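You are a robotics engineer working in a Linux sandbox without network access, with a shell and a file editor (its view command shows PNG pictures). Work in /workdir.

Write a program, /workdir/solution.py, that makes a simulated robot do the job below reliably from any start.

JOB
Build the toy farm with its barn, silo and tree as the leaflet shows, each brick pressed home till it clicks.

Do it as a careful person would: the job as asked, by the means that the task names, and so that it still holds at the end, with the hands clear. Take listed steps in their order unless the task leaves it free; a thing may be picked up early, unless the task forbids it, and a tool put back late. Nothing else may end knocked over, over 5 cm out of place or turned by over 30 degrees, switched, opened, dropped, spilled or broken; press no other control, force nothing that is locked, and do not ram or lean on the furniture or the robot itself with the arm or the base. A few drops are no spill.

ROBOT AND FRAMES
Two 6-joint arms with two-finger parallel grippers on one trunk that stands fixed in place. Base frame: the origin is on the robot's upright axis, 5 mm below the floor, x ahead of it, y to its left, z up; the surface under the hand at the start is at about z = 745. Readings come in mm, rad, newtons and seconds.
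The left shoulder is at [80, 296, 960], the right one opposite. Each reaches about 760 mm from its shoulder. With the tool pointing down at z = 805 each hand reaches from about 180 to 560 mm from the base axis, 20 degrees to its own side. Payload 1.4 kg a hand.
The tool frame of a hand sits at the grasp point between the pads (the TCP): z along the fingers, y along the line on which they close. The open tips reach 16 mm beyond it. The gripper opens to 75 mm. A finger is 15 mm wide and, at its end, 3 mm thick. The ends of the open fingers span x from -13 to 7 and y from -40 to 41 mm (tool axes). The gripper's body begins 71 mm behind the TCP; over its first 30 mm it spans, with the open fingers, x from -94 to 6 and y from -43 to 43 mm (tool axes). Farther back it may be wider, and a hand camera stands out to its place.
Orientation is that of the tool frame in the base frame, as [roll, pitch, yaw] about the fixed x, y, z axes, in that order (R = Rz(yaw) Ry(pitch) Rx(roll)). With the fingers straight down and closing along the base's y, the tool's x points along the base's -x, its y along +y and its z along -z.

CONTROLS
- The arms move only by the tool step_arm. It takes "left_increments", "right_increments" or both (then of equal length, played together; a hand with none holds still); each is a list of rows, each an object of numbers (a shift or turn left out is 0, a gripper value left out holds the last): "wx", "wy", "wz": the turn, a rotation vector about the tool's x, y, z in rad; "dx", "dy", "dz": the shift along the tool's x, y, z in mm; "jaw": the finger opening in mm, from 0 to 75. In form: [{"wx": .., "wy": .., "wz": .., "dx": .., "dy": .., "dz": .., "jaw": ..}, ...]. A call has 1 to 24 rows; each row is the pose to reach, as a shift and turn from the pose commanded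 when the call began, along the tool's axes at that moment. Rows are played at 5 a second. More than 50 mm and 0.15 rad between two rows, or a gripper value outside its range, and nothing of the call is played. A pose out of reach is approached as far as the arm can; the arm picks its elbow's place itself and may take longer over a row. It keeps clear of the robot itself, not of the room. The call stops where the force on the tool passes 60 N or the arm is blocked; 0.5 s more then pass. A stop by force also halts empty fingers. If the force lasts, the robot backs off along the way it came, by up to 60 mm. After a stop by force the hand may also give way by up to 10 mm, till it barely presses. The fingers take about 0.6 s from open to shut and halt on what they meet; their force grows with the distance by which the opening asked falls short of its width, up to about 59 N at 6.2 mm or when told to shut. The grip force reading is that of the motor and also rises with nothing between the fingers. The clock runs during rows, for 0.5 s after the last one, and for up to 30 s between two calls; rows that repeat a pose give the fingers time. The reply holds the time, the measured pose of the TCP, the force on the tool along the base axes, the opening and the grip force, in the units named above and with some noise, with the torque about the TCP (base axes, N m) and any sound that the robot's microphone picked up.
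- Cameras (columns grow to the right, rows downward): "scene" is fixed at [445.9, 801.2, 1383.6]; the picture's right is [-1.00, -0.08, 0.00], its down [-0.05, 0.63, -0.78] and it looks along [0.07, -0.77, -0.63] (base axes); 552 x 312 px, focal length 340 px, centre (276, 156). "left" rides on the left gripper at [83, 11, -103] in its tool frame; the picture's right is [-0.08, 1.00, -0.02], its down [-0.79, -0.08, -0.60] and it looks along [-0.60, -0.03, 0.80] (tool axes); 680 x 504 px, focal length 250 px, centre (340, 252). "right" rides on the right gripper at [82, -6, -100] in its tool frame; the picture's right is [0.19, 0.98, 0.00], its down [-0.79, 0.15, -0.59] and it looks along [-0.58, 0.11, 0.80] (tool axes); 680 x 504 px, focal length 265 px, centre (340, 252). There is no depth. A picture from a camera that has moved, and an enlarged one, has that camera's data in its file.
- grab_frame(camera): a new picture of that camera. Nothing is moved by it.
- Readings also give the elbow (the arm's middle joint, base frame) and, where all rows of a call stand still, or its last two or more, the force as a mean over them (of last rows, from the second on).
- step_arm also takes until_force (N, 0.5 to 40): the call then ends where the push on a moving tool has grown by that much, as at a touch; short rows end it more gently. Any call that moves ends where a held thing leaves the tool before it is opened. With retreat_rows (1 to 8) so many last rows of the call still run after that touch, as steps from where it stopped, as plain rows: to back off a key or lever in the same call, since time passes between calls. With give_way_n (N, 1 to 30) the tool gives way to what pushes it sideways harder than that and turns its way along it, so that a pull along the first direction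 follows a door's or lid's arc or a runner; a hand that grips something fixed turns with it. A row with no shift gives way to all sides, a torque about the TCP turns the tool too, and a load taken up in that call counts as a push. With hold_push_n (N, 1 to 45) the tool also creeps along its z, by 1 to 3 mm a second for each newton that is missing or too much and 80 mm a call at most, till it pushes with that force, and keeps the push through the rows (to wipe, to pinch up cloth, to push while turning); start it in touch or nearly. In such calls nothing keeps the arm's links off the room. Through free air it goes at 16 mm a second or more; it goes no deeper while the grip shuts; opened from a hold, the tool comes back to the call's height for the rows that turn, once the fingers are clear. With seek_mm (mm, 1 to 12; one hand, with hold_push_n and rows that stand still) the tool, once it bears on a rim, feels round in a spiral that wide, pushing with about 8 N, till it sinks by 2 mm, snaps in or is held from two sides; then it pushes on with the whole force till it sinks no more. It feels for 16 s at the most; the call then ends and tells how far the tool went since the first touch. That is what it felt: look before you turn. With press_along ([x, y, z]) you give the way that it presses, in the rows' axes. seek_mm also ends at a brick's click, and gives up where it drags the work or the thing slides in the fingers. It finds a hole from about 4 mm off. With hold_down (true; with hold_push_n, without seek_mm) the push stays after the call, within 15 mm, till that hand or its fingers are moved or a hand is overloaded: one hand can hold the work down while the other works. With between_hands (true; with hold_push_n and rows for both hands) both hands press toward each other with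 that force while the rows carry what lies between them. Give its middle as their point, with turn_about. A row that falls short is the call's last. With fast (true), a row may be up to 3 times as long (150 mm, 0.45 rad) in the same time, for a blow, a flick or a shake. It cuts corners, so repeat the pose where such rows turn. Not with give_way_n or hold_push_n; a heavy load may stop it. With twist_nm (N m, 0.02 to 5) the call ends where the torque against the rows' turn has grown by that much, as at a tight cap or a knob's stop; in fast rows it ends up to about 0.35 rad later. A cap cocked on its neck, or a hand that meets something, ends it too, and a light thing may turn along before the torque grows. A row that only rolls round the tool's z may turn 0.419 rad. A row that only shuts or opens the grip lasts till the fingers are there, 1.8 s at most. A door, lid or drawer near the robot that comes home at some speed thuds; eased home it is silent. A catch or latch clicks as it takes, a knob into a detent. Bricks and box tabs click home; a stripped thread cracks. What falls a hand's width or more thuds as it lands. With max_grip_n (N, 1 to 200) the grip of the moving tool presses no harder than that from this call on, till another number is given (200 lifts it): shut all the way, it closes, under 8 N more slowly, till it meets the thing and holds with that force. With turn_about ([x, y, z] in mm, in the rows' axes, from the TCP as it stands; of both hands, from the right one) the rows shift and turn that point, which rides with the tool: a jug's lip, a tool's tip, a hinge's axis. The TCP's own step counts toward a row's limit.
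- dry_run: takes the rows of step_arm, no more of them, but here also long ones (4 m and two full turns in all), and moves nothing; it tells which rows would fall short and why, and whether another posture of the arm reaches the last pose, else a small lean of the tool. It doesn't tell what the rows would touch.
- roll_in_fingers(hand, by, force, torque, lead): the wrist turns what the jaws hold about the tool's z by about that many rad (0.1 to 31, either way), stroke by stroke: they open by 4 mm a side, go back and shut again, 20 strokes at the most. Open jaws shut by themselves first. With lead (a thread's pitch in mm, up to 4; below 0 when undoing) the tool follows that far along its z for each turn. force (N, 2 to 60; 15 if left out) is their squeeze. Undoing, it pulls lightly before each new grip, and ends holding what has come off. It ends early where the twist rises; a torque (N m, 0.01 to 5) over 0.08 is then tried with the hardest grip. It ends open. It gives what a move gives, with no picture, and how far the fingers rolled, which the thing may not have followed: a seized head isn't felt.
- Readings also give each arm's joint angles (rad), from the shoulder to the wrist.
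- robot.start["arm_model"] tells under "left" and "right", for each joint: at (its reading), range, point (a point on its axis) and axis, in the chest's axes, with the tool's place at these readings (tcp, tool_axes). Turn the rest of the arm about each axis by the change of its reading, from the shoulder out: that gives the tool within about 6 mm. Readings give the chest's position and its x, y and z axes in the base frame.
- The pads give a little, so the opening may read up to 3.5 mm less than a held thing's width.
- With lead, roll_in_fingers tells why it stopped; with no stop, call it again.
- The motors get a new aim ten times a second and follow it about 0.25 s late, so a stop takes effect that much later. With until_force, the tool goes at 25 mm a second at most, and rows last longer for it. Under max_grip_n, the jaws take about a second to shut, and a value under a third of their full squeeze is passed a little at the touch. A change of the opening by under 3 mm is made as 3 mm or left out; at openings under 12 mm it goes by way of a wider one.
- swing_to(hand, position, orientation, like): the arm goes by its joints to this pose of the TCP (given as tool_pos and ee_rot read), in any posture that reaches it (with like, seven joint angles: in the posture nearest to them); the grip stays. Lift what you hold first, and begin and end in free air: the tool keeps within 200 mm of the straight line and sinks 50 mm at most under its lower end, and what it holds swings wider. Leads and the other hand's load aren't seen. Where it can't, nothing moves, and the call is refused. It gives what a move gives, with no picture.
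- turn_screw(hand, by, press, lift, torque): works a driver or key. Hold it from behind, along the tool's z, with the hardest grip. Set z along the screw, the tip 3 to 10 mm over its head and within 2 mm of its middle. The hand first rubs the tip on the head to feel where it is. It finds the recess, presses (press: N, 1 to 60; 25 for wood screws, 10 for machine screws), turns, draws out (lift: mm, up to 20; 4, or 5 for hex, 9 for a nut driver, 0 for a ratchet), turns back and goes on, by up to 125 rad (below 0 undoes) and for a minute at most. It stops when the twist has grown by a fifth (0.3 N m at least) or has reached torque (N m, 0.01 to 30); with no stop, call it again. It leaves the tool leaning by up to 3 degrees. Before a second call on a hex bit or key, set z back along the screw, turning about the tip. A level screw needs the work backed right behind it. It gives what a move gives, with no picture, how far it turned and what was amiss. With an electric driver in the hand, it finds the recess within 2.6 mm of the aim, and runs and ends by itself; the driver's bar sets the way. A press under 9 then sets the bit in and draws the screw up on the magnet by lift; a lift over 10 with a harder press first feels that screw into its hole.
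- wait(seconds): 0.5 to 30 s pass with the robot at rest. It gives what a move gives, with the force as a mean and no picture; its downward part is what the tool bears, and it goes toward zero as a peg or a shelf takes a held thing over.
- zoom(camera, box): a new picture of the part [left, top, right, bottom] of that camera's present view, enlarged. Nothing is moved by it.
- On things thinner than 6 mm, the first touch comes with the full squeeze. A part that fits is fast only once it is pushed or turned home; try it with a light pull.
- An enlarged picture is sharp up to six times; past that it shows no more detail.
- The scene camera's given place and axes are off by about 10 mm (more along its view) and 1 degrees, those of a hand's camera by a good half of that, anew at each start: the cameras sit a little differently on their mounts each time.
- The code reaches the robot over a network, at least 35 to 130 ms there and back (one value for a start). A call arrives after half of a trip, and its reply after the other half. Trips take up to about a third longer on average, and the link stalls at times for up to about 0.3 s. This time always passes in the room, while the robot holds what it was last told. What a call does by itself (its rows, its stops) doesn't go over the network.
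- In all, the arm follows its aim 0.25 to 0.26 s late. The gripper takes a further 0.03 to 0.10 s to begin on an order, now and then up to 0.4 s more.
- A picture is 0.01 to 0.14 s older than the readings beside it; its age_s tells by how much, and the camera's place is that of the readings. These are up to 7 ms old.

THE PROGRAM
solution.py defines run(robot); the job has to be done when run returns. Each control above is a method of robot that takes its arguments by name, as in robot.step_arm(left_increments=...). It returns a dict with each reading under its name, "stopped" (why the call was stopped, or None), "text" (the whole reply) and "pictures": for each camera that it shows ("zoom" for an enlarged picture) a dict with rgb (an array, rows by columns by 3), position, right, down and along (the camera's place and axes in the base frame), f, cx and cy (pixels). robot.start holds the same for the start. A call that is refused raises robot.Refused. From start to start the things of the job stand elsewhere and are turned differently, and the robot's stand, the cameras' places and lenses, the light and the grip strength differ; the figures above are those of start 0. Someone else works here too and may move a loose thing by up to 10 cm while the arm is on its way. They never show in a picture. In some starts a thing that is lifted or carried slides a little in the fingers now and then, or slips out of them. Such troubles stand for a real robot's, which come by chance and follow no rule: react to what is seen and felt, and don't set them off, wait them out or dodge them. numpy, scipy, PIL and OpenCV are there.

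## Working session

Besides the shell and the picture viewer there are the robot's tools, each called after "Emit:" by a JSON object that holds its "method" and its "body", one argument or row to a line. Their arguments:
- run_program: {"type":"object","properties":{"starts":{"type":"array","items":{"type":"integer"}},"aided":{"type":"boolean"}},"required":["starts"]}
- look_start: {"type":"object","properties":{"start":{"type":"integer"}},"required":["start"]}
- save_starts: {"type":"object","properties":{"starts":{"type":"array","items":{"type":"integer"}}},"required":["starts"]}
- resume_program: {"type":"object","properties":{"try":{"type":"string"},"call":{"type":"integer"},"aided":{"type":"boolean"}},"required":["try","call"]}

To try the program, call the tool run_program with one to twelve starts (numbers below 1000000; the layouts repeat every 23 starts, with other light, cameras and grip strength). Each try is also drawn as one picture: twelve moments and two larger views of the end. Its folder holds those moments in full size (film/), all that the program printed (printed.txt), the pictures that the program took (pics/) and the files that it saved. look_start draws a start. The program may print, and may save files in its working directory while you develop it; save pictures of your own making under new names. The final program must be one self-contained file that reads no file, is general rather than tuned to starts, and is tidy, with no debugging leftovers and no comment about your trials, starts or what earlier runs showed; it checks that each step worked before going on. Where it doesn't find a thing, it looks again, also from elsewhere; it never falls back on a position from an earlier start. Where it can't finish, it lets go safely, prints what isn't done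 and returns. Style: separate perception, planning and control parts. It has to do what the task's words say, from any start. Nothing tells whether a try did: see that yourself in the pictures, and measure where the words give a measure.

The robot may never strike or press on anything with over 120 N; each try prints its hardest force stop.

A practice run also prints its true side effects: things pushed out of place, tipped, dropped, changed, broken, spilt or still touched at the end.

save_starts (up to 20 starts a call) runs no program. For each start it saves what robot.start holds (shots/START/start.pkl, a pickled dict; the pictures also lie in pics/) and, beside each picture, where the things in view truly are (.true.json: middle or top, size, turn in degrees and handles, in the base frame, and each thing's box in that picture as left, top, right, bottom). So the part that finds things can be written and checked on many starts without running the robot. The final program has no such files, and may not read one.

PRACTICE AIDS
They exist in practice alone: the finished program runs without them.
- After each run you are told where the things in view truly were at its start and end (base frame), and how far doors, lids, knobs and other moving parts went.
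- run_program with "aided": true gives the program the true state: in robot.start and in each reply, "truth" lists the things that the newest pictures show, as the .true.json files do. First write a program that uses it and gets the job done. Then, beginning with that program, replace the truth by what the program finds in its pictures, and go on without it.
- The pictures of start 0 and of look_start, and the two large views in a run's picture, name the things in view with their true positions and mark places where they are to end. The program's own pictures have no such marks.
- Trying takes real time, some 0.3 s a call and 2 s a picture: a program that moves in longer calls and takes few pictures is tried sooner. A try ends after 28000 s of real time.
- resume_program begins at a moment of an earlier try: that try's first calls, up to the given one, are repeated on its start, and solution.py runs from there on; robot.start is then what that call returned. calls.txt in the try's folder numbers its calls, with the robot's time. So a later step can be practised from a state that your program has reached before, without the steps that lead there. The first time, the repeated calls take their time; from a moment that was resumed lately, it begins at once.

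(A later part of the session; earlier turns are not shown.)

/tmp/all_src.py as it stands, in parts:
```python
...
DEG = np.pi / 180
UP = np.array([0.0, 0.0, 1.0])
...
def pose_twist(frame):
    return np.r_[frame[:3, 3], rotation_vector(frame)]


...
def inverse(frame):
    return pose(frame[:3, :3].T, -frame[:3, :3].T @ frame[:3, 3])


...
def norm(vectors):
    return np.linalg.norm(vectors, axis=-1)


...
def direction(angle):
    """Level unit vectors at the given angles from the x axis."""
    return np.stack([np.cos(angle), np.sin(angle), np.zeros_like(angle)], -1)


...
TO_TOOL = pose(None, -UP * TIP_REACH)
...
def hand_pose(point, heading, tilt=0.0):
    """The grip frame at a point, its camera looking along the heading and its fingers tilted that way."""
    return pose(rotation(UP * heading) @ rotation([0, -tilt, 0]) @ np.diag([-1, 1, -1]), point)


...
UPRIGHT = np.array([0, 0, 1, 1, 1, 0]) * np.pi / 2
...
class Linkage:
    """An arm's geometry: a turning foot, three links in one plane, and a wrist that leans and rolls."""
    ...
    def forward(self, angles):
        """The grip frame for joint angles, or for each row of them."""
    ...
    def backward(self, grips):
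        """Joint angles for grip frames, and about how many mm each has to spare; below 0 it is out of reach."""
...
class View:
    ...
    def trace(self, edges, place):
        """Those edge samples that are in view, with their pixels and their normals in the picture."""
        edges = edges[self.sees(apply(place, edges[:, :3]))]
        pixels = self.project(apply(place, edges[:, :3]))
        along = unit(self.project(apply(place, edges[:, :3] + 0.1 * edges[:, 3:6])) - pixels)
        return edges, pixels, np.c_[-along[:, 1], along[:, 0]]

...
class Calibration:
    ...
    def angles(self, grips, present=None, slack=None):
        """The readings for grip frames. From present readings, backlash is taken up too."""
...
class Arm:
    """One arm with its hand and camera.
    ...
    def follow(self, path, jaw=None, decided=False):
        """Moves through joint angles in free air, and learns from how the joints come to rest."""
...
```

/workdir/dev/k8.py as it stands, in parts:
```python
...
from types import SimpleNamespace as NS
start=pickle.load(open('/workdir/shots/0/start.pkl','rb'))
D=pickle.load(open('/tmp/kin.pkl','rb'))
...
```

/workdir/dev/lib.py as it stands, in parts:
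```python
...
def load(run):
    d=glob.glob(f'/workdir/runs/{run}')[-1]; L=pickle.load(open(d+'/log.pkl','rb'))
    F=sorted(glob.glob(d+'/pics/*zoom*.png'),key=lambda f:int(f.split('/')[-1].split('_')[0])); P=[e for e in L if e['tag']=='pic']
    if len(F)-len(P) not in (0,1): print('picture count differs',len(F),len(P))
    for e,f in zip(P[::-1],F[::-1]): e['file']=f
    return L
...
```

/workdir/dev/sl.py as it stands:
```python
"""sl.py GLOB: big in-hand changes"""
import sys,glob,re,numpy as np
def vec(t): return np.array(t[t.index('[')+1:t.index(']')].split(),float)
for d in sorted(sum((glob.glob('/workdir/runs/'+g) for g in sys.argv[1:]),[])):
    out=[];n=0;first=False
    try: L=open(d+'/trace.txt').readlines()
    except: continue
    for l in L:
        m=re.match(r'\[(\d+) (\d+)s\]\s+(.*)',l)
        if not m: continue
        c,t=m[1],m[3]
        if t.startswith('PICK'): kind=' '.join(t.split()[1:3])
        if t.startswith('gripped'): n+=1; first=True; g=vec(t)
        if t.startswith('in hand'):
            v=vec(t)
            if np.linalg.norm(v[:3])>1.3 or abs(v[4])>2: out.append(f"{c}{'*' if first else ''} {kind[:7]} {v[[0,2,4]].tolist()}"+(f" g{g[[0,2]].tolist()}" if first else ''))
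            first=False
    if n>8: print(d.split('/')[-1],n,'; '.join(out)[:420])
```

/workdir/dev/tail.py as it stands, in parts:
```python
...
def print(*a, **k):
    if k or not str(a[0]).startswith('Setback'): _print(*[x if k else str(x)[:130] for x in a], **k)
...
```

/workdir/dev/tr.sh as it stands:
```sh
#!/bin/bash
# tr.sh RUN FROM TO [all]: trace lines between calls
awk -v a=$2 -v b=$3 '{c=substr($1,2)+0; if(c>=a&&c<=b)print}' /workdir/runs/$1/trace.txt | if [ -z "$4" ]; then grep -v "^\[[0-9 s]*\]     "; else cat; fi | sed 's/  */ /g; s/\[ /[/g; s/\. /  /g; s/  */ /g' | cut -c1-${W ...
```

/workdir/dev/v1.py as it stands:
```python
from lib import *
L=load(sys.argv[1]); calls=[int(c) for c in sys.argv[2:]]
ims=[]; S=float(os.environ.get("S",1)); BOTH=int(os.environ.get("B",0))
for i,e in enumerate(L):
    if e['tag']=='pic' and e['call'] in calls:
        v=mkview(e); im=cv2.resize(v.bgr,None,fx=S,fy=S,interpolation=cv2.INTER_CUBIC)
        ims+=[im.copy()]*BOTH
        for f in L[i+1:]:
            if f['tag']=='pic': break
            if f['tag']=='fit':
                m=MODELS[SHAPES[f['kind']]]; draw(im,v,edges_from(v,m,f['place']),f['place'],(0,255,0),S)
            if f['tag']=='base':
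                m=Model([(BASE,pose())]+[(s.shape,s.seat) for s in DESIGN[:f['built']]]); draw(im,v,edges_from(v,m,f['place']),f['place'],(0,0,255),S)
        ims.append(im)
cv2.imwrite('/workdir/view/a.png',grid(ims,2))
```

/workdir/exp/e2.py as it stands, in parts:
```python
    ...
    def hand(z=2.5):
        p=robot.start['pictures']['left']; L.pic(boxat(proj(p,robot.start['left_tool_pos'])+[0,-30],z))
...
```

```bash
cd /workdir && cat dev/lib.py | head -50; cat > dev/body.py <<'EOF'
exec(open('/workdir/dev/lib.py').read())
import re,glob
np.set_printoptions(precision=2,suppress=True,linewidth=200)
for d in sorted(glob.glob('/workdir/runs/025*')):
    cs=[int(re.match(r'\[(\d+)',l)[1]) for l in open(d+'/trace.txt') if "robot's body" in l]
    if not cs: continue
    L=[e for e in pickle.load(open(d+'/log.pkl','rb')) if e['tag']=='pic']
    for c in cs:
        e=min(L,key=lambda e:abs(e['call']-c+0.5)); print(d[-8:],c,e['call'],e['side'],e['q'],e['grip'][:3,3].round(),e['camera'][:3,3].round())
EOF
python dev/body.py; W=150 dev/tr.sh 025_start100 440 500 | grep -v "in hand\|sighting"
```

```text
import glob,pickle,json,time,sys,os
_src=''.join(open(f).read() for f in sorted(glob.glob('/workdir/src/*.py')))
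open('/tmp/all_src.py','w').write(_src)
def DBG(*a,**k): pass
def SHOW(*a,**k): pass
exec(compile(_src,'/tmp/all_src.py','exec'))
np.set_printoptions(suppress=True,linewidth=200,precision=2)
def camT(p): return pose(Rotation.from_matrix(np.stack([p['right'],p['down'],p['along']],1)).as_matrix(),p['position'])
def draw(im,view,edges,place,col=(0,255,0),s=1):
    e,px,n=view.trace(edges,place)
    for q in px: cv2.circle(im,tuple(np.round(((q+.5)*s-.5)*16).astype(int)),14 if s>1 else 9,col,-1,cv2.LINE_AA,4)
def grid(ims,cols):
    ims=list(ims)
    while len(ims)%cols: ims.append(ims[0]*0)
    return np.vstack([np.hstack(ims[i:i+cols]) for i in range(0,len(ims),cols)])
def truth(s):
    th={}
    for c in ('scene','left','right'):
        for t in json.load(open(f'/workdir/shots/{s if s<40 else s%23}/pics/000_{c}.true.json'))['things']: th[(t['name'],tuple(t['centre']))]=t
    return list(th.values())
def load(run):
    d=glob.glob(f'/workdir/runs/{run}')[-1]; L=pickle.load(open(d+'/log.pkl','rb'))
    F=sorted(glob.glob(d+'/pics/*zoom*.png'),key=lambda f:int(f.split('/')[-1].split('_')[0])); P=[e for e in L if e['tag']=='pic']
    if len(F)-len(P) not in (0,1): print('picture count differs',len(F),len(P))
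    for e,f in zip(P[::-1],F[::-1]): e['file']=f
    return L
def mkview(e,camera=None,grip=None):
    p=dict(e['pic'],rgb=cv2.imread(e['file'])[...,::-1]); v=View(p,e['camera']); v.cover_hand(e['grip'],e['opening']); v.bgr=cv2.imread(e['file'])
    if camera is not None: v.camera=camera
    return v
def TW(T):
    t = pose_twist(T) if np.ndim(T) == 2 else np.array(T)
    return np.r_[t[:3], t[3:] / DEG]
def state(run,call=None):
    d=glob.glob(f'/workdir/runs/{run}')[-1]
    fs={int(f.split('_')[-1][:-4]):f for f in glob.glob(d+'/state_*.pkl')}
    c=min(fs) if call is None else max(k for k in fs if k<=call)
    th={f'shape{k}': v for k, v in dict(SHAPES, base=BASE).items()}
    th.update({f'step{i}': v for i, v in enumerate(DESIGN)})
    th.update({f'grasp{k}{i}': g for k, v in SHAPES.items() for i, g in enumerate(GRASPS[v])})
    th.update({f'class{k}': v for k, v in globals().items() if isinstance(v, type)}); th['robot']=None
    class U(pickle.Unpickler):
        def persistent_load(s,k): return th[k]
    return U(open(fs[c],'rb')).load()['builder']
start103 399 397 left [ 0.47  0.1   2.51  0.3   1.56 -0.02] [271. 189. 784.] [187. 253. 875.]
start103 406 404 left [ 0.47  0.1   2.5   0.3   1.55 -0.02] [274. 185. 785.] [190. 250. 876.]
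start103 413 411 left [ 0.47  0.1   2.51  0.29  1.55 -0.02] [273. 186. 783.] [189. 251. 874.]
start103 419 418 left [ 0.46 -0.02  2.64  0.15  1.54 -0.02] [275. 185. 791.] [181. 255. 866.]
start103 668 666 left [-0.07  0.1   2.51  0.45  1.55 -0.15] [262. 318. 784.] [172. 341. 889.]
start104 656 654 left [-0.23  0.01  2.59  0.37  1.5  -0.26] [256. 344. 783.] [154. 358. 891.]
start105 548 547 right [-0.02 -0.19  2.72  0.17  1.66  0.12] [ 291. -314.  801.] [ 168. -306.  867.]
start106 777 775 left [-0.16  0.    2.58  0.3   1.42 -0.56] [287. 333. 788.] [184. 384. 883.]
start110 213 219 left [-0.51  0.05  2.56  0.51  1.43 -1.56] [241. 420. 782.] [213. 514. 882.]
start110 771 769 right [1.08 0.99 1.14 0.61 1.8  0.79] [349. 165. 771.] [238. 124. 843.]
[440 494s] touch red brick [-1.91, -0.48, 4.52, -0.51, -1.69, -0.04] [-1.5 2.2 8.2] 0.0
[443 496s] aligned [-2.2, -0.56, 5.46, -0.55, -1.61, -0.05]
[449 500s] aligned [-2.09, -0.56, 5.24, -0.52, -1.83, -0.05]
[455 504s] aligned [-1.93, -1.01, 5.5, -0.79, -2.37, -0.04]
[457 505s] aligned [-1.78, -0.54, 5.66, -0.62, -2.68, -0.04]
[461 508s] touch red brick [-1.78, -0.12, 4.38, -0.46, -2.95, -0.05] [-1.6 -0.2 9 ] 0.0
[465 511s] aligned [-2.39, 0.18, 7.27, -0.33, 0.15, -0.26]
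[469 514s] aligned [-2.05, -0.56, 7.35, -0.65, -0.09, -0.04]
[474 517s] aligned [-2.13, -0.9, 7.26, -0.8, -0.16, -0.02]
[477 519s] aligned [-2.8, -0.87, 7.14, -0.73, -0.3, -0.04]
[481 522s] touch red brick [-1.93, -0.96, 4.61, -0.56, -1.08, -0.01] [-2.3 0.5 9 ] 0.0
[484 524s] aligned [-1.9, -0.96, 6.05, -0.6, -0.95, -0.01]
[497 533s] aligned [-3.64, -1.33, 5.89, -0.57, -1.09, -0.04]
[499 534s] aligned [-1.65, -1.01, 5.73, -0.51, -1.62, -0.03]
```

```bash
cd /workdir && cat dev/build.py; ls exp; cat > exp/body.py <<'EOF'
def run(robot):
    import re, pickle
    arm = Arm(robot, "left")
    rng = np.random.default_rng(0)
    arm.follow([arm.calibration.angles(hand_pose([400, 296, 830], 0))])
    out = []
    for i in range(260):
        bearing = rng.uniform(-1.5, 1.3)
        z = rng.choice([750, 750, 780, 820, 860])
        heading, tilt = bearing + rng.uniform(-1.9, 1.9), rng.uniform(-35, 40) * DEG
        grips = np.array([hand_pose(np.r_[(arm.linkage.foot + direction(bearing) * r)[:2], z], heading, tilt) for r in np.linspace(400, 120, 24)])
        q, spare = arm.linkage.backward(grips)
        q = q[spare > 0]
        if len(q) < 3: continue
        origin = arm.linkage.forward(arm.aim) @ TO_TOOL
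        rows = [dict(zip(("dx", "dy", "dz", "wx", "wy", "wz"), pose_twist(inverse(origin) @ t @ TO_TOOL).tolist())) for t in arm.linkage.forward(q)]
        try: text = robot._r.dry_run(left_increments=rows)["text"]
        except Exception as e: text = 'ERR ' + str(e)
        out.append((q, text))
    pickle.dump(dict(out=out, mount=arm.mount), open("body.pkl", "wb"))
EOF
python dev/build.py exp/body.py
```

```text
"""build.py [final | exp/file.py | runs/x/state_N.pkl ...]: concatenates src/ into solution.py"""
import glob,sys,base64,zlib
src=''.join(open(f).read() for f in sorted(glob.glob('/workdir/src/*.py')))
if sys.argv[1:]==['final']:
    src=''.join(l for l in src.splitlines(True) if not l.rstrip().endswith('#DBG')).rstrip()+'\n'
else:
    for f in sys.argv[1:]: src+=('_SAVED=%r\n'%base64.b64encode(zlib.compress(open(f,'rb').read()))) if f.endswith('.pkl') else open(f).read()
    src+=open('/workdir/dev/tail.py').read()
compile(src,'solution.py','exec'); open('/workdir/solution.py','w').write(src); print(len(src.splitlines()),'lines')
base.py
e1.py
e2.py
e3.py
e4.py
e5.py
e6.py
inc.py
kin.py
n.py
peck.py
tips.py
2367 lines
```

Emit:
{"method": "run_program", "body": {
  "starts": [0],
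  "aided": true
}}

```text
start 0: the program ran to its end; ended at 38 s after 259 calls; force stops 0; side effects: none; picture: runs/026_start0/film.png
truly, at the start (base frame, mm): beige base plate middle [435.0, -43.0, 750.0], turned -92.0 degrees; red two-by-three brick middle [489.0, -287.0, 757.0], turned -50.0 degrees; red two-by-three brick middle [353.0, -398.0, 757.0], turned -148.0 degrees; yellow two-by-two brick middle [393.0, -178.0, 757.0], turned 121.0 degrees; red two-by-three brick middle [484.0, -177.0, 757.0], turned 43.0 degrees; red two-by-three brick middle [614.0, -202.0, 757.0], turned 136.0 degrees; white three-by-six building plate middle [528.0, 210.0, 750.0], turned 0.0 degrees; red two-by-three brick middle [621.0, -114.0, 757.0], turned -136.0 degrees; grey two-by-three sloped brick middle [501.0, 304.0, 757.0], turned 111.0 degrees; grey two-by-three sloped brick middle [326.0, -87.0, 757.0], turned 111.0 degrees; grey two-by-three sloped brick middle [402.0, -236.0, 757.0], turned 100.0 degrees; grey two-by-three sloped brick middle [454.0, 408.0, 757.0], turned 43.0 degrees; white two-by-three building tile middle [699.0, 388.0, 748.0], turned 171.0 degrees; blue round brick middle [470.0, 139.0, 757.0], turned 130.0 degrees; white round brick middle [625.0, -352.0, 757.0], turned -2.0 degrees; blue round brick middle [532.0, -470.0, 757.0], turned -38.0 degrees
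truly, at the end (base frame, mm): beige base plate middle [435.0, -43.0, 750.0], turned -92.0 degrees; red two-by-three brick middle [489.0, -287.0, 757.0], turned -50.0 degrees; red two-by-three brick middle [353.0, -398.0, 757.0], turned -148.0 degrees; yellow two-by-two brick middle [393.0, -178.0, 757.0], turned 121.0 degrees; red two-by-three brick middle [484.0, -177.0, 757.0], turned 43.0 degrees; red two-by-three brick middle [614.0, -202.0, 757.0], turned 136.0 degrees; white three-by-six building plate middle [528.0, 210.0, 750.0], turned 0.0 degrees; red two-by-three brick middle [621.0, -114.0, 757.0], turned -136.0 degrees; grey two-by-three sloped brick middle [501.0, 304.0, 757.0], turned 111.0 degrees; grey two-by-three sloped brick middle [326.0, -87.0, 757.0], turned 111.0 degrees; grey two-by-three sloped brick middle [402.0, -236.0, 757.0], turned 100.0 degrees; grey two-by-three sloped brick middle [454.0, 408.0, 757.0], turned 43.0 degrees; white two-by-three building tile middle [699.0, 388.0, 748.0], turned 171.0 degrees; blue round brick middle [470.0, 139.0, 757.0], turned 130.0 degrees; white round brick middle [625.0, -352.0, 757.0], turned -2.0 degrees; blue round brick middle [532.0, -470.0, 757.0], turned -38.0 degrees
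```

```bash
cd /workdir && cat > dev/body2.py <<'EOF'
exec(open('/workdir/dev/lib.py').read())
import re
D=pickle.load(open('/workdir/runs/026_start0/body.pkl','rb')); st=pickle.load(open('/workdir/shots/0/start.pkl','rb')); K=Linkage(st,'left')
print(K.foot,K.shoulder,K.links,K.hand[:3,3],K.limits.T)
for q,t in D['out'][:4]: print(len(q),t[:330].replace('\n','|'))
EOF
python dev/body2.py
```

```text
[ 59.97 300.01 919.2 ] (19.984242406271818+40.89999999999998j) [ -0.04+264.02j 245.03 +60.03j  -0.01 -74.03j] [ -43.99    0.01 -182.29] [[-2.58 -1.54  0.03 -1.54  0.03 -2.06]
 [ 3.02  2.06  3.05  1.54  3.11  2.06]]
24 left hand would fall short: row 21, 22, 23, 24 (row 21: the arm would meet the robot's body; short by 13.0 mm and 0.0 rad; no clear posture reaches the last pose from here)
24 left hand would fall short: row 16, 17, 18, 19, 20, 21, 22, 23, 24 (row 16: the arm would meet the robot's body; short by 12.0 mm and 0.0 rad; no clear posture reaches the last pose from here)
24 left hand would fall short: row 20, 21, 22, 23, 24 (row 20: the arm would meet the robot's body; short by 6.0 mm and 0.0 rad; no clear posture reaches the last pose from here)
24 left hand would fall short: row 1, 2, 3, 4, 5, 6, 7, 8, 9, 10, 11, 12, 13, 14, 15, 16, 17, 18, 19, 20, 21, 22, 23, 24 (row 1: the arm would meet the robot's body; short by 135.0 mm and 0.157 rad; no clear posture reaches the last pose from here)
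```

```bash
cd /workdir && cat >> dev/body2.py <<'EOF'
Q=[];B=[];edge=[]
for q,t in D['out']:
    if t.startswith('ERR'): continue
    bad=np.zeros(len(q),bool); m=re.search(r'fall short: row ([\d, ]+)\(',t)
    if m:
        if "body" not in t: continue
        bad[np.array(m[1].replace(',',' ').split(),int)-1]=True
    Q.append(q);B.append(bad)
Q=np.vstack(Q);B=np.concatenate(B); G=K.forward(Q); print(len(B),B.mean())
W=(G@inverse(K.hand))[:,:3,3]; ch=(Q-UPRIGHT)*K.senses; pitch=ch[:,1:4].sum(1); l=np.exp(-1j*pitch)*K.links[2]
J=W-direction(ch[:,0])*l.real[:,None]-UP*l.imag[:,None]; C=(G@D['mount'])[:,:3,3]; T=G[:,:3,3]
pickle.dump((Q,B,G,W,J,C),open('/tmp/body.pkl','wb'))
ims=[]
for name,P in (('J4',J),('W',W),('C',C)):
    for a,b,o in ((0,1,(0,0)),(0,2,(0,700))):
        im=np.full((620 if b==1 else 400,420,3),255,np.uint8)
        for sel,col in ((B,(0,0,255)),(~B,(0,150,0))):
            for p in P[sel]: cv2.circle(im,(int(p[a]),len(im)-int(p[b]-o[1])),1,col,-1)
        for x in range(0,420,50): cv2.line(im,(x,0),(x,len(im)),(200,200,200))
        for y in range(0,620,100): cv2.line(im,(0,len(im)-y),(420,len(im)-y),(200,200,200))
        cv2.putText(im,name,(5,20),0,.6,(0,0,0)); ims.append(im)
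cv2.imwrite('/workdir/view/a.png',np.hstack([np.vstack(ims[i:i+2]) for i in (0,2,4)]))
EOF
python dev/body2.py | tail -1
```

```text
5980 0.331438127090301
```

View /workdir/view/a.png

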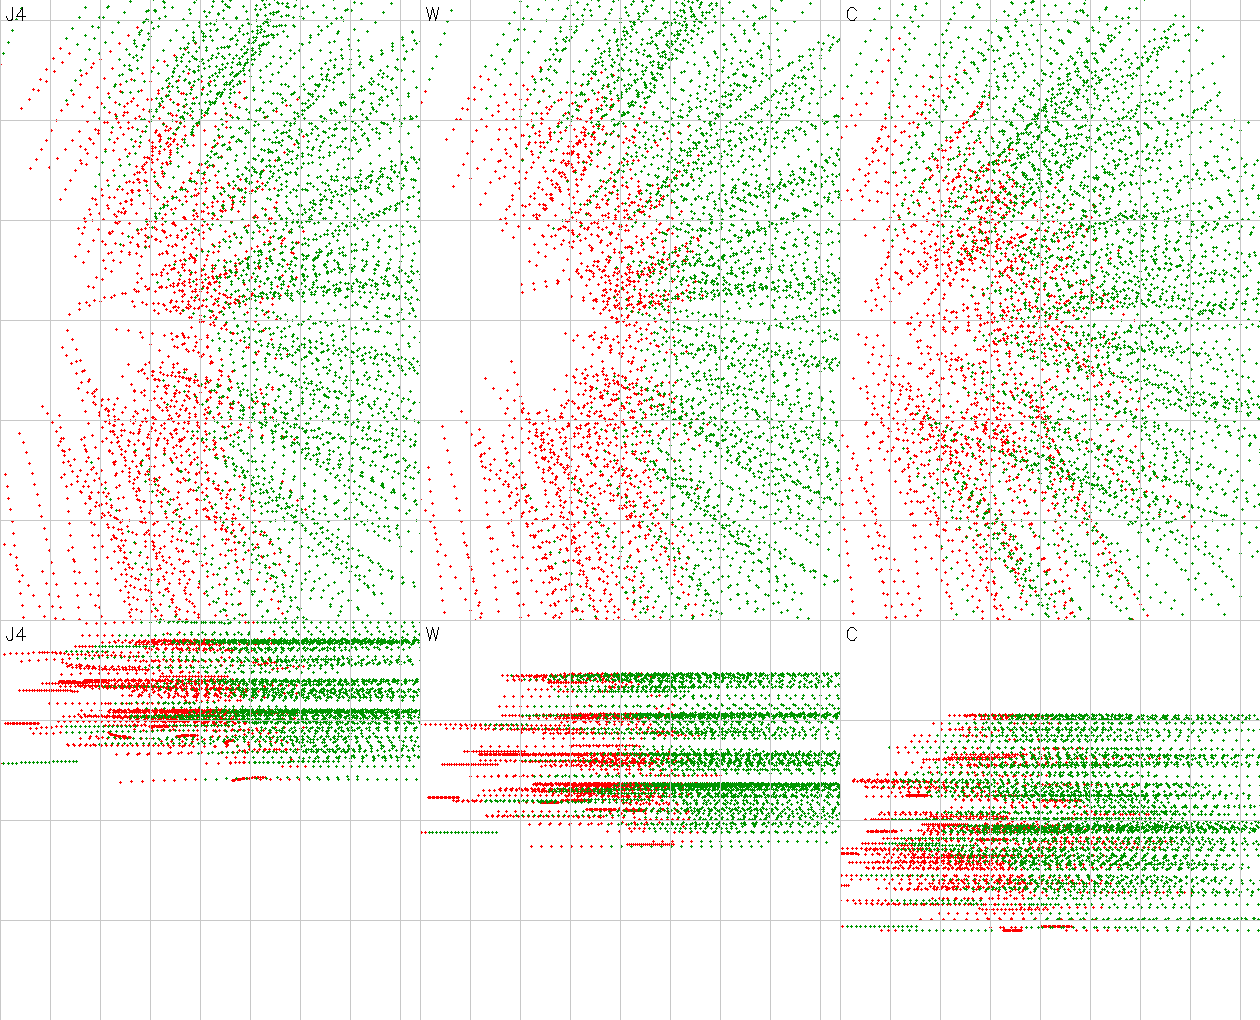

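```bash
cd /workdir && cat > dev/body3.py <<'EOF'
exec(open('/workdir/dev/lib.py').read())
from scipy.optimize import minimize
Q,B,G,W,J,C=pickle.load(open('/tmp/body.pkl','rb')); foot=np.array([60,300.])
keep=(G[:,0,3]>170); Q,B,G,W,J,C=(a[keep] for a in (Q,B,G,W,J,C))
def room(v):
    out=[]
    for px,pz,r,x0 in v.reshape(-1,4):
        P=G[:,:3,:3]@[px,0,pz]+G[:,:3,3]
        out+=[norm(P[:,:2]-foot)-r, np.hypot(P[:,0]-60,(P[:,1]-300).clip(0))-x0]
    return np.min(out,0)
def loss(v): return np.mean(np.logaddexp(0,np.clip(room(v)*np.where(B,1,-1)/3,-20,8)))
for v0 in ([100,-150,90,70],[100,-150,90,70,0,-200,120,100],[80,-120,80,70,44,-250,120,100,-80,-90,80,80]):
    r=minimize(loss,np.array(v0,float),method='Powell'); m=room(r.x)
    print(r.x.round(),round(r.fun,3),'err',((m<0)!=B).mean().round(3),'bad room pct',np.percentile(m[B],[90,97,99,100]).round(),'good',np.percentile(m[~B],[0,0.3,1]).round())
EOF
python dev/body3.py
```

```text
[ -25. -121.  183.  159.] 0.499 err 0.092 bad room pct [27. 49. 64. 96.] good [-109.  -56.  -36.]
[  42. -241.  121.  -72.  -34.  -65.  181.  160.] 0.451 err 0.089 bad room pct [22. 44. 60. 90.] good [-91. -61. -34.]
[ -22.  272.   50.   11.   -9. -137.  176.  112.  -30.  -60.   80.  158.] 0.481 err 0.093 bad room pct [27. 51. 65. 85.] good [-84. -54. -30.]
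```

```bash
cd /workdir && cat > dev/body4.py <<'EOF'
exec(open('/workdir/dev/lib.py').read())
Q,B,G,W,J,C=pickle.load(open('/tmp/body.pkl','rb')); foot=np.array([60,300.])
r=norm(G[:,:2,3]-foot)
i=np.flatnonzero(B[1:]&~B[:-1]&(r[1:]<r[:-1]))+1
i=i[np.argsort(Q[i,5]**2)]
R=lambda P:norm(P[:2]-foot)
for k in i[::4]: print(f"b{Q[k,0]:5.1f} sh{Q[k,1]:5.2f} el{Q[k,2]:5.2f} wp{Q[k,3]:5.1f} ln{Q[k,4]-1.57:5.1f} ro{Q[k,5]:5.1f} J{R(J[k]):4.0f},{J[k,2]:4.0f} W{R(W[k]):4.0f},{W[k,2]:4.0f} C{R(C[k]):4.0f},{C[k,2]:4.0f} x{C[k,0]:4.0f} T{r[k]:4.0f},{G[k,2,3]:4.0f} x{G[k,0,3]:4.0f}")
EOF
python dev/body4.py
```

```text
b -0.9 sh 0.27 el 2.31 wp  1.0 ln  0.0 ro -0.0 J 272,1039 W 243, 971 C 103, 963 x 111 T 132, 820 x 139
b -0.6 sh 0.51 el 2.20 wp  0.9 ln  0.0 ro -0.0 J 305, 993 W 274, 926 C 135, 924 x 155 T 157, 780 x 181
b  0.7 sh 0.11 el 2.60 wp -0.1 ln  0.1 ro  0.1 J 205,1026 W 241, 961 C 159, 845 x 182 T 290, 780 x 285
b  0.8 sh 0.76 el 2.04 wp  0.9 ln  0.1 ro -0.1 J 341, 942 W 301, 879 C 169, 896 x 200 T 169, 750 x 193
b  0.5 sh 0.36 el 2.39 wp  0.8 ln  0.1 ro -0.2 J 263,1003 W 236, 934 C 107, 922 x 166 T 132, 780 x 185
b  0.4 sh 0.17 el 2.54 wp  0.6 ln -0.0 ro  0.2 J 222,1023 W 208, 951 C  73, 914 x 122 T 132, 780 x 176
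b -1.1 sh 0.16 el 2.59 wp -0.2 ln  0.1 ro  0.2 J 210,1017 W 250, 956 C 180, 833 x 149 T 315, 780 x 193
b  0.7 sh 0.65 el 2.19 wp  0.8 ln -0.1 ro  0.2 J 310, 954 W 275, 889 C 138, 895 x 153 T 156, 750 x 162
b -0.9 sh 0.62 el 2.23 wp  0.8 ln  0.1 ro -0.3 J 302, 959 W 270, 892 C 147, 895 x 104 T 157, 750 x 126
b -0.4 sh 0.19 el 2.88 wp -0.6 ln  0.2 ro  0.3 J 147, 980 W 191, 920 C 130, 793 x 182 T 266, 750 x 287
b  1.0 sh 0.43 el 2.10 wp  0.2 ln  0.1 ro  0.3 J 320,1034 W 347, 965 C 257, 859 x 176 T 376, 780 x 264
b -1.0 sh 0.40 el 2.29 wp  0.8 ln -0.1 ro  0.3 J 283,1008 W 260, 938 C 130, 921 x 157 T 169, 780 x 177
b -1.1 sh 0.33 el 2.40 wp  0.1 ln  0.1 ro  0.3 J 259,1008 W 279, 937 C 181, 841 x 167 T 290, 750 x 195
b -0.2 sh 0.05 el 2.78 wp  0.2 ln -0.0 ro -0.4 J 166,1010 W 175, 936 C  90, 859 x 121 T 156, 750 x 213
b  1.0 sh 0.22 el 2.21 wp  0.8 ln  0.0 ro -0.4 J 283,1073 W 279, 999 C 177, 946 x 206 T 230, 820 x 208
b -0.3 sh 0.48 el 2.50 wp  0.6 ln -0.2 ro  0.4 J 242, 962 W 212, 894 C  99, 895 x 155 T 120, 750 x 178
b -0.5 sh-0.07 el 2.40 wp  1.0 ln  0.1 ro -0.5 J 220,1098 W 204,1026 C 113, 997 x 101 T 132, 860 x 152
b  0.9 sh 0.44 el 2.30 wp  0.5 ln -0.1 ro  0.5 J 283, 998 W 274, 925 C 162, 881 x 118 T 217, 750 x 176
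b  0.3 sh 0.35 el 2.57 wp  0.5 ln  0.2 ro -0.5 J 223, 983 W 204, 912 C 122, 889 x 171 T 132, 750 x 192
b  0.4 sh-0.37 el 2.71 wp  0.7 ln  0.1 ro  0.6 J 143,1080 W 150,1006 C  71, 930 x  79 T 132, 820 x 176
b  0.3 sh 0.12 el 2.72 wp  0.3 ln  0.0 ro -0.6 J 181,1006 W 180, 932 C 116, 872 x 164 T 144, 750 x 203
b -1.0 sh 0.29 el 2.52 wp  0.4 ln -0.1 ro  0.6 J 231,1001 W 226, 928 C 132, 877 x 176 T 181, 750 x 180
b -0.4 sh 0.06 el 2.76 wp  0.2 ln  0.1 ro  0.7 J 171,1010 W 180, 937 C 102, 856 x 160 T 169, 750 x 216
b  0.7 sh 0.51 el 2.46 wp  0.5 ln  0.3 ro -0.7 J 250, 958 W 222, 889 C 165, 895 x 225 T 156, 750 x 214
b -1.1 sh 0.69 el 2.19 wp  0.7 ln -0.4 ro  0.7 J 309, 941 W 277, 875 C 194, 896 x 217 T 205, 750 x 228
b -0.6 sh 0.44 el 2.51 wp  0.5 ln -0.3 ro  0.7 J 238, 969 W 215, 898 C 141, 894 x 200 T 156, 750 x 216
b -0.9 sh 0.47 el 2.41 wp  0.5 ln -0.3 ro  0.8 J 260, 975 W 240, 903 C 161, 892 x 215 T 181, 750 x 224
b -0.3 sh 0.39 el 2.52 wp  0.6 ln -0.4 ro  0.8 J 235, 980 W 207, 912 C 145, 926 x 193 T 156, 780 x 206
b -0.4 sh 0.30 el 2.45 wp  0.6 ln  0.3 ro -0.8 J 247,1008 W 230, 936 C 187, 921 x 156 T 181, 780 x 183
b -0.9 sh-0.77 el 2.72 wp  0.9 ln -0.3 ro -0.8 J  86,1115 W 106,1044 C  97, 935 x  35 T 132, 860 x 160
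b  0.9 sh 0.46 el 2.24 wp  0.1 ln  0.4 ro  0.8 J 297,1002 W 320, 931 C 267, 817 x 180 T 351, 750 x 310
b -0.7 sh 0.22 el 2.49 wp  0.8 ln -0.4 ro  0.9 J 234,1021 W 208, 951 C 158, 966 x 217 T 169, 820 x 229
b -0.4 sh 0.18 el 2.34 wp  1.0 ln  0.5 ro -0.9 J 260,1055 W 233, 986 C 205,1006 x 173 T 193, 860 x 166
b  0.6 sh 0.23 el 2.66 wp -0.1 ln  0.5 ro  0.9 J 199, 994 W 224, 925 C 186, 802 x 183 T 266, 750 x 311
b -1.0 sh-0.49 el 2.60 wp  0.8 ln -0.3 ro -1.0 J 137,1118 W 153,1046 C 140, 941 x  45 T 169, 860 x 167
b  0.8 sh-0.27 el 2.60 wp  1.0 ln  0.3 ro -1.0 J 168,1088 W 154,1015 C 153,1002 x 211 T 132, 860 x 192
b  0.7 sh 0.21 el 2.63 wp  0.0 ln -0.4 ro -1.0 J 206,1002 W 225, 930 C 211, 814 x 262 T 254, 750 x 227
b  0.4 sh-0.10 el 2.77 wp  0.2 ln -0.5 ro -1.0 J 158,1032 W 176, 960 C 169, 844 x 229 T 205, 780 x 225
b  0.9 sh 0.61 el 1.92 wp  0.5 ln  0.2 ro  1.1 J 362,1011 W 368, 937 C 318, 853 x 169 T 363, 750 x 273
b  0.1 sh 0.10 el 2.75 wp  0.3 ln -0.0 ro  1.1 J 174,1005 W 172, 931 C 152, 873 x 157 T 156, 750 x 206
b  0.9 sh-0.29 el 2.66 wp  0.6 ln  0.4 ro  1.1 J 157,1079 W 169,1006 C 147, 901 x  69 T 181, 820 x 189
b  0.2 sh-0.42 el 2.56 wp  1.0 ln  0.1 ro  1.2 J 150,1119 W 152,1045 C 144, 973 x 137 T 144, 860 x 196
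b -0.7 sh-0.37 el 2.53 wp  0.9 ln  0.1 ro  1.2 J 161,1120 W 163,1046 C 156, 972 x 215 T 156, 860 x 194
b -1.4 sh 0.22 el 2.50 wp  0.5 ln -0.3 ro  1.3 J 232,1018 W 226, 944 C 216, 918 x 222 T 217, 780 x 186
b  0.2 sh 0.04 el 2.77 wp  0.3 ln  0.2 ro  1.3 J 166,1011 W 170, 937 C 169, 851 x 164 T 169, 750 x 223
b  1.1 sh 0.21 el 2.20 wp  0.7 ln -0.0 ro -1.3 J 283,1078 W 284,1004 C 293, 936 x 293 T 278, 820 x 219
b -0.6 sh-0.04 el 2.50 wp  0.7 ln  0.1 ro -1.4 J 210,1070 W 209, 996 C 234, 949 x 142 T 205, 820 x 184
b  0.3 sh-0.30 el 2.66 wp  0.8 ln  0.1 ro  1.4 J 157,1080 W 158,1006 C 173, 929 x 156 T 156, 820 x 205
b  0.1 sh-0.34 el 2.69 wp  0.8 ln  0.4 ro  1.5 J 148,1079 W 151,1005 C 159, 898 x 182 T 156, 820 x 216
b  1.3 sh-0.08 el 2.31 wp  0.9 ln -0.1 ro -1.5 J 230,1119 W 230,1045 C 262, 973 x 243 T 230, 860 x 152
b -1.4 sh 0.03 el 2.63 wp  0.5 ln -0.5 ro -1.5 J 195,1035 W 197, 961 C 221, 846 x  17 T 205, 780 x 145
b -0.1 sh-0.09 el 2.76 wp  0.5 ln  0.6 ro  1.6 J 160,1032 W 159, 958 C 167, 838 x 213 T 169, 780 x 214
b -1.0 sh 0.27 el 2.52 wp  0.4 ln -0.5 ro -1.7 J 231,1005 W 228, 931 C 258, 816 x 125 T 230, 750 x 222
b  0.9 sh 0.12 el 2.29 wp  0.8 ln -0.3 ro -1.7 J 261,1080 W 256,1007 C 300, 906 x 306 T 254, 820 x 196
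b  0.2 sh 0.24 el 2.66 wp  0.4 ln -0.7 ro -1.8 J 200, 992 W 189, 919 C 218, 791 x 277 T 193, 750 x 220
b -0.3 sh-0.15 el 2.57 wp  0.9 ln  0.4 ro  1.9 J 188,1076 W 177,1003 C 211, 892 x 269 T 169, 820 x 204
b -0.8 sh-0.12 el 2.41 wp  1.1 ln  0.6 ro  2.0 J 212,1105 W 194,1034 C 217, 910 x 251 T 181, 860 x 129
```

```bash
cd /workdir && cat > dev/body5.py <<'EOF'
exec(open('/workdir/dev/lib.py').read())
Q,B,G,W,J,C=pickle.load(open('/tmp/body.pkl','rb')); foot=np.array([60,300.])
k=(G[:,0,3]>210)&(C[:,0]>150)&(norm(G[:,:2,3]-foot)>190); Q,B,G,W,J,C=(a[k] for a in (Q,B,G,W,J,C))
rC=norm(C[:,:2]-foot); el=Q[:,2]
cs=[0,130,150,170,190,210,240,999]; es=[0,2.2,2.35,2.45,2.55,2.65,2.75,4]
print('cols rC',cs)
for a,b in zip(es,es[1:]): print(a,' '.join(f"{B[s].sum():3d}/{s.sum():<4d}" for c,d in zip(cs,cs[1:]) for s in [(el>a)&(el<=b)&(rC>c)&(rC<=d)]))
s=B&(el<2.4)&(rC>200); print(np.c_[Q[s][:,[0,2,3,4,5]],C[s],G[s,:3,3]][::3].round(1))
EOF
python dev/body5.py
```

```text
cols rC [0, 130, 150, 170, 190, 210, 240, 999]
0   0/0      0/3      0/17     0/45     1/71     0/186   32/1811
2.2   0/1      0/13     0/12     3/33     0/57     2/82    13/237 
2.35   0/8      0/7      0/17     3/33     1/30     1/51     5/84  
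2.45   0/9      2/5      2/19     2/18     0/23     3/59     1/35  
2.55   3/6      4/13     4/13     2/14     1/30     5/37     0/3   
2.65   4/8      6/9      3/8      4/17     5/14     1/8      0/0   
2.75  13/15     6/9      6/12     0/2      0/2      0/0      0/0   
[[  0.9   2.3   0.6   2.2   1.8 175.6  48.1 831.2 274.8 143.  780. ]
 [  1.3   1.    1.3   1.8  -0.6 250.3 -36.9 891.8 225.8 -64.  750. ]
 [  1.3   1.3   1.1   1.8  -0.6 235.1  -3.7 891.8 210.6 -30.8 750. ]
 [  1.1   2.    0.3   1.4  -0.7 265.7  72.1 837.6 224.4 -37.7 750. ]
 [  0.9   2.2   0.1   2.    0.8 180.5  61.9 816.9 310.5  53.7 750. ]
 [  0.9   2.4   0.1   2.    0.9 154.4  87.5 816.9 284.5  79.3 750. ]
 [  0.9   2.    0.5   1.7   1.1 154.9  21.1 853.4 258.6  25.1 750. ]
 [  0.9   2.1   0.6   1.2  -1.8 351.6  94.2 828.6 239.8  41.6 750. ]
 [  0.9   2.3   0.5   1.2  -1.8 330.7 124.2 828.6 218.9  71.6 750. ]
 [  1.2   1.8   0.6   1.6  -1.7 314.1 -42.1 873.9 236.  -45.6 750. ]
 [  1.2   2.    0.5   1.6  -1.7 297.5  -9.6 873.9 219.4 -13.  750. ]
 [  1.2   1.8   0.6   1.7  -1.6 325.6 -25.5 879.5 257.6 -33.7 750. ]
 [  1.2   2.    0.5   1.7  -1.6 307.    5.9 879.5 239.   -2.2 750. ]
 [  1.2   2.2   0.5   1.7  -1.6 288.4  37.3 879.5 220.4  29.2 750. ]
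 [  1.1   2.2   0.7   1.9  -1.4 310.  115.  962.1 275.7 105.6 820. ]
 [  1.2   2.4   0.7   1.9  -1.4 282.8 139.4 962.1 248.6 130.  820. ]
 [  1.    2.2   0.2   1.7   0.3 162.8  91.5 859.2 250.5   4.9 780. ]]
```

```bash
cd /workdir && W=150 dev/tr.sh 025_start100 405 443 | grep -v "sighting"; cd dev && S=1 B=1 python v1.py 025_start100 449 474
```

```text
[406 470s] in hand 0.76 0.53 [-0.5 -0.1 -0 -0 0 0 ]
[406 470s] hover [-7.1 0.8 31.6 -0.5 0.5 -0.4]
[410 474s] in hand 0.85 0.6 [0.4 0 -0.3 0 -0 -0 ]
[410 474s] aligned [-2.75, 0.85, 6.03, 0.02, 0.07, -0.17]
[417 478s] in hand 0.81 0.56 [0.1 0 -0.1 -0 -0 0 ]
[417 478s] aligned [-2.53, 0.36, 5.96, -0.18, -0.34, -0.02]
[425 484s] in hand 0.87 0.58 [0.2 0 -0.2 0 0 -0 ]
[425 484s] aligned [-2.13, -0.82, 6.36, -0.61, -0.86, -0.02]
[435 490s] in hand 0.88 0.57 [0 -0 -0.1 0 0 -0 ]
[435 490s] aligned [-1.99, -0.68, 6.54, -0.67, -1.21, -0.02]
[440 494s] in hand 0.83 0.58 [-0 0 0 0 0 0.]
[440 494s] touch red brick [-1.91, -0.48, 4.52, -0.51, -1.69, -0.04] [-1.5 2.2 8.2] 0.0
[443 496s] in hand 0.82 0.58 [-0.1 -0 0.1 -0 0 -0 ]
[443 496s] aligned [-2.2, -0.56, 5.46, -0.55, -1.61, -0.05]
```

View /workdir/view/a.png

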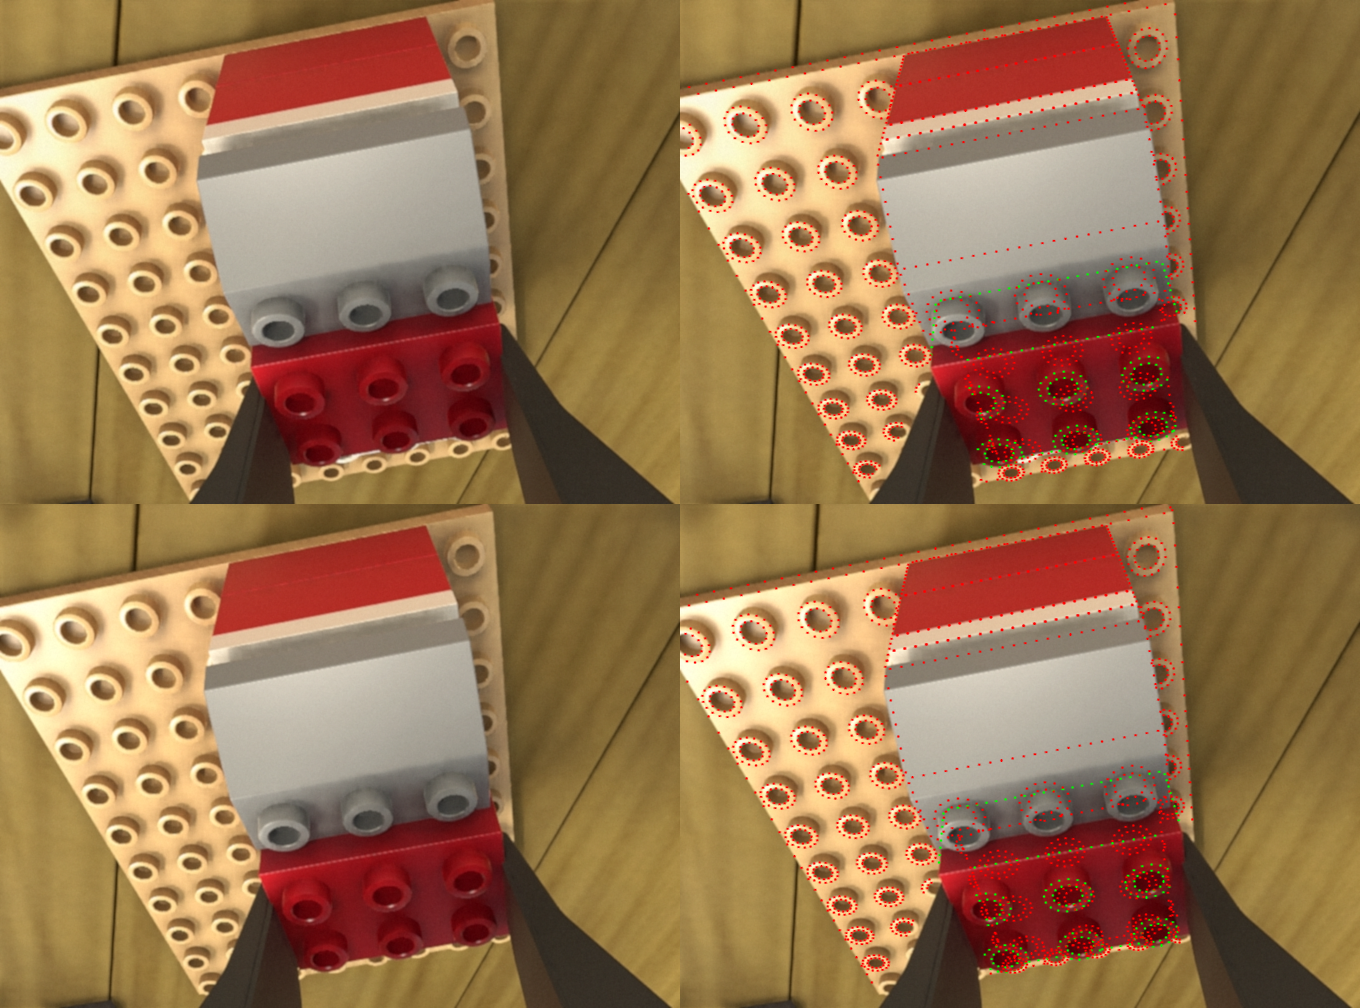

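```bash
cd /workdir && W=150 dev/tr.sh 025_start100 335 384 | grep -v "sighting\|close look\|approach"; grep "heard" runs/025_start100/trace.txt | cut -c1-60 | sed -n 5,12p;  W=190 dev/tr.sh 025_start100 720 740 | grep -v "sighting"
```

```text
[335 383s] in hand 0.91 0.92 [-0 -0 0 -0 0 -0.]
[335 383s] touch white plate [-0.22, -0.09, 3.21, -0.71, -0.18, 0.08] [-2.8 0.2 7.9] 0.0
[337 385s] TEXT step_arm ['heard: click']
[337 385s] press white plate 18 [0.7 -0.3 17.5]
[340 388s] PICK grey slope left [412.6 383 748.6] tilt 8.0 width 47.5
[347 396s] gripped 46.6 [-0.3 -1 -0.4 0 0.1 0.1]
[348 397s] PLACE grey slope of step 5 left [0 0 0.]
[350 400s] in hand 0.86 0.37 [0 -0.1 -0.3 -0 0 -0 ]
[350 400s] hover [0.7 -0.4 17.9 0.3 -0.1 0.3]
[353 402s] in hand 0.82 0.34 [0 0 -0 -0 0 0.]
[353 402s] aligned [1.59, 1.49, 5.26, 0.27, -0.29, 0.16]
[366 411s] in hand 0.87 0.37 [-0.1 -0 0.1 0 0 -0 ]
[366 411s] aligned [0.63, 0.12, 5.55, -0.03, -0.2, 0.17]
[370 414s] in hand 0.89 0.34 [0.1 0 -0.1 0 0 -0 ]
[370 414s] aligned [-0.83, -0.23, 5.58, -0.08, 0.19, 0.17]
[372 415s] slid in hand 0.54 0.61 [-3.7 -0.4 0.5 -0.3 12 0 ]
[372 415s] in hand 0.74 0.47 [-2 0.2 -0.2 -0 -12 0 ]
[372 415s] touch grey slope [-4.24, -0.07, 2.13, 0.14, 11.9, 0.07] [-1.6 0 7.1] 0.0
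[373 417s] TEXT step_arm ['heard: click, pop']
[373 417s] press grey slope 12 [-1.1 1.4 11.7]
[376 421s] ferry cost 11.51
[376 421s] PICK red brick right [674.2 -192.1 745.4] tilt 39.0 width 47.5
[311 356s]   TEXT step_arm ['heard: click']
[337 385s]   TEXT step_arm ['heard: click']
[373 417s]   TEXT step_arm ['heard: click, pop']
[734 742s]   TEXT step_arm ['heard: click']
[765 774s]   TEXT step_arm ['heard: click']
[789 803s]   TEXT step_arm ['heard: click']
[827 850s]   TEXT step_arm ['heard: click']
[856 878s]   TEXT step_arm ['heard: click']
[720 727s] tip press 24 [-1.7 -0.4 24 ] [1.6 -0.7 1.9 -0.1 0 0 ]
[721 728s] tip press 30 [0.1 -1.3 29.8] [-0.4 -0.3 -0.9 0 0.5 0 ]
[722 729s] tip press 38 [-1 -1.3 36 ] [-0.4 -0.1 -2.7 0.2 0.2 0.2]
[723 730s] tip press 46 [-2 -0.7 46.9] [0.3 -0.6 -2.8 -0 -0.1 0.1]
[724 731s] TEXT step_arm ['stopped in row 2 (left hand): the force on the tool passed its limit at 78 N (the readings are from after the stop); the commanded pose is now the measured one']
[725 732s] SETBACK the left arm did not get there: stopped in row 2 (left hand): the force on the tool passed its limit at 78 N (the readings are from after the stop); the commanded pose is 
[727 734s] TIP PRESS red brick of step 5 left [-32 24 74.6] 180.0
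[729 735s] last built 0.95 0.91 [0.06, 0.26, 3.8, 0.39, 2.98, -0.04]
[733 741s] tip press 12 [2.2 -2.1 13 ] [0.7 -0.5 -6.1 0.3 0.2 0 ]
[734 742s] TEXT step_arm ['heard: click']
[734 742s] tip press 18 [-1.4 -0.7 18.2] [0.2 -1.1 -6.4 0 0.2 -0.1]
[736 744s] PICK grey slope left [366.3 -70.9 747.8] tilt 8.0 width 47.5
[738 746s] close look 0.88 0.96 [-0 -0 0.1 0 0 0 ] z 0.41
[738 746s] approach True [0.2 0.2 0.3] 0.03
```

```bash
cd /workdir && cat runs/02[15]*/trace.txt | grep -o "heard: [a-z, ]*" | sort | uniq -c; grep -h -A1 "slid in" runs/025*/trace.txt | grep -v "^--" | sed 's/  */ /g' | cut -c1-90; python dev/sl.py '025_start100' ; W=130 dev/tr.sh 025_start100 1018 1034 | grep -v "sighting\|slid\|in hand"; W=130 dev/tr.sh 025_start100 606 614 | grep -v "sighting"
```

```text
    377 heard: click
      2 heard: click, click
      2 heard: click, pop
      3 heard: pop
      1 heard: pop, click
[178 200s] slid in hand 0.66 0.75 [-0. -0.3 -0. -0.5 0.1 -0. ]
[178 200s] in hand 0.84 0.65 [-0.2 -0. 0.2 0. -0.5 0. ]
[228 260s] slid in hand 0.62 0.7 [-0.1 -0.1 0.2 -0.1 0.8 0. ]
[228 260s] in hand 0.81 0.59 [ 0.1 0.1 -0.3 -0. -0.8 0. ]
[372 415s] slid in hand 0.54 0.61 [-3.7 -0.4 0.5 -0.3 12. 0. ]
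[372 415s] in hand 0.74 0.47 [ -2. 0.2 -0.2 -0. -12. 0. ]
[1025 1070s] slid in hand 0.34 0.54 [ 3.9 0.6 1.1 0.3 -8.9 3.3]
[1025 1070s] in hand 0.51 0.58 [-1. 0.1 -0.6 0. -8.9 0.4]
[1027 1072s] slid in hand 0.42 0.69 [ 5.4 0.1 -2.7 0.3 -7.5 3. ]
[1027 1072s] in hand 0.6 0.74 [ 0.5 0.1 -2.1 -0.1 -7.5 0.9]
[704 850s] slid in hand 0.51 0.61 [-0.4 -0.2 0.2 -0.4 0.7 0. ]
[704 850s] in hand 0.58 0.51 [-0.4 -0.1 0.6 -0.1 0.8 -0.2]
[419 497s] slid in hand 0.1 0.85 [-0.6 1.9 3.1 -0.3 0.5 0. ]
[419 497s] in hand 0.86 0.79 [-5.2 -0. -4.2 0. 0.5 -0. ]
[235 300s] slid in hand 0.64 0.73 [ 0.2 0. -0. 0.1 -0.6 0. ]
[235 300s] in hand 0.79 0.66 [-0.2 -0. 0.1 -0. -0.6 -0. ]
025_start100 24 372 grey sl [-2.0, -0.2, -12.0]; 810* grey sl [-0.4, -1.3, -0.0] g[0.1, 0.4]; 956* white r [-0.1, -1.4, 0.0] g[1.2, -0.3]; 982* white r [-1.5, 0.7, 0.0] g[2.4, 0.6]; 1025 brown r [-1.0, -0.6, -8.9]; 1027 brown r [0.5, -2.1, -7.5]
[1018 1062s] aligned [1.52, 0.4, 7.85, 0.45, -0.43, -0.15]
[1020 1065s] touch brown round [-0.82, -0.5, 3.32, 0.12, 0.18, 0.04] [-2.2 1.9 7.7] 0.0
[1025 1070s] pressed so far [-0.3, -0.16, 1.17, -0.15, -8.48, -0.28] [0.8 0.1 29.4]
[1027 1072s] pressed so far [-1.2, -0.19, 1.77, -1.69, -8.05, -0.52] [-2.6 3.4 35.1]
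[1031 1078s] TIP PRESS brown round of step 10 left [48 -48 29.8] 180.0
[1033 1080s] last built 0.72 0.56 [0.87, 1.76, 4.19, -8.01, 7.56, 2.41]
[608 615s] ferry cost 9.38
[608 615s] PUT red brick [250.3 363.9 738.1]
[610 620s] in hand 0.26 0.41 [-0.2 0 0.1 -0 -0 0 ]
[610 620s] SETBACK the red brick has slipped
[614 624s] ferry cost 8.08
[614 624s] PUT red brick [268.3 363.9 738.1]
```

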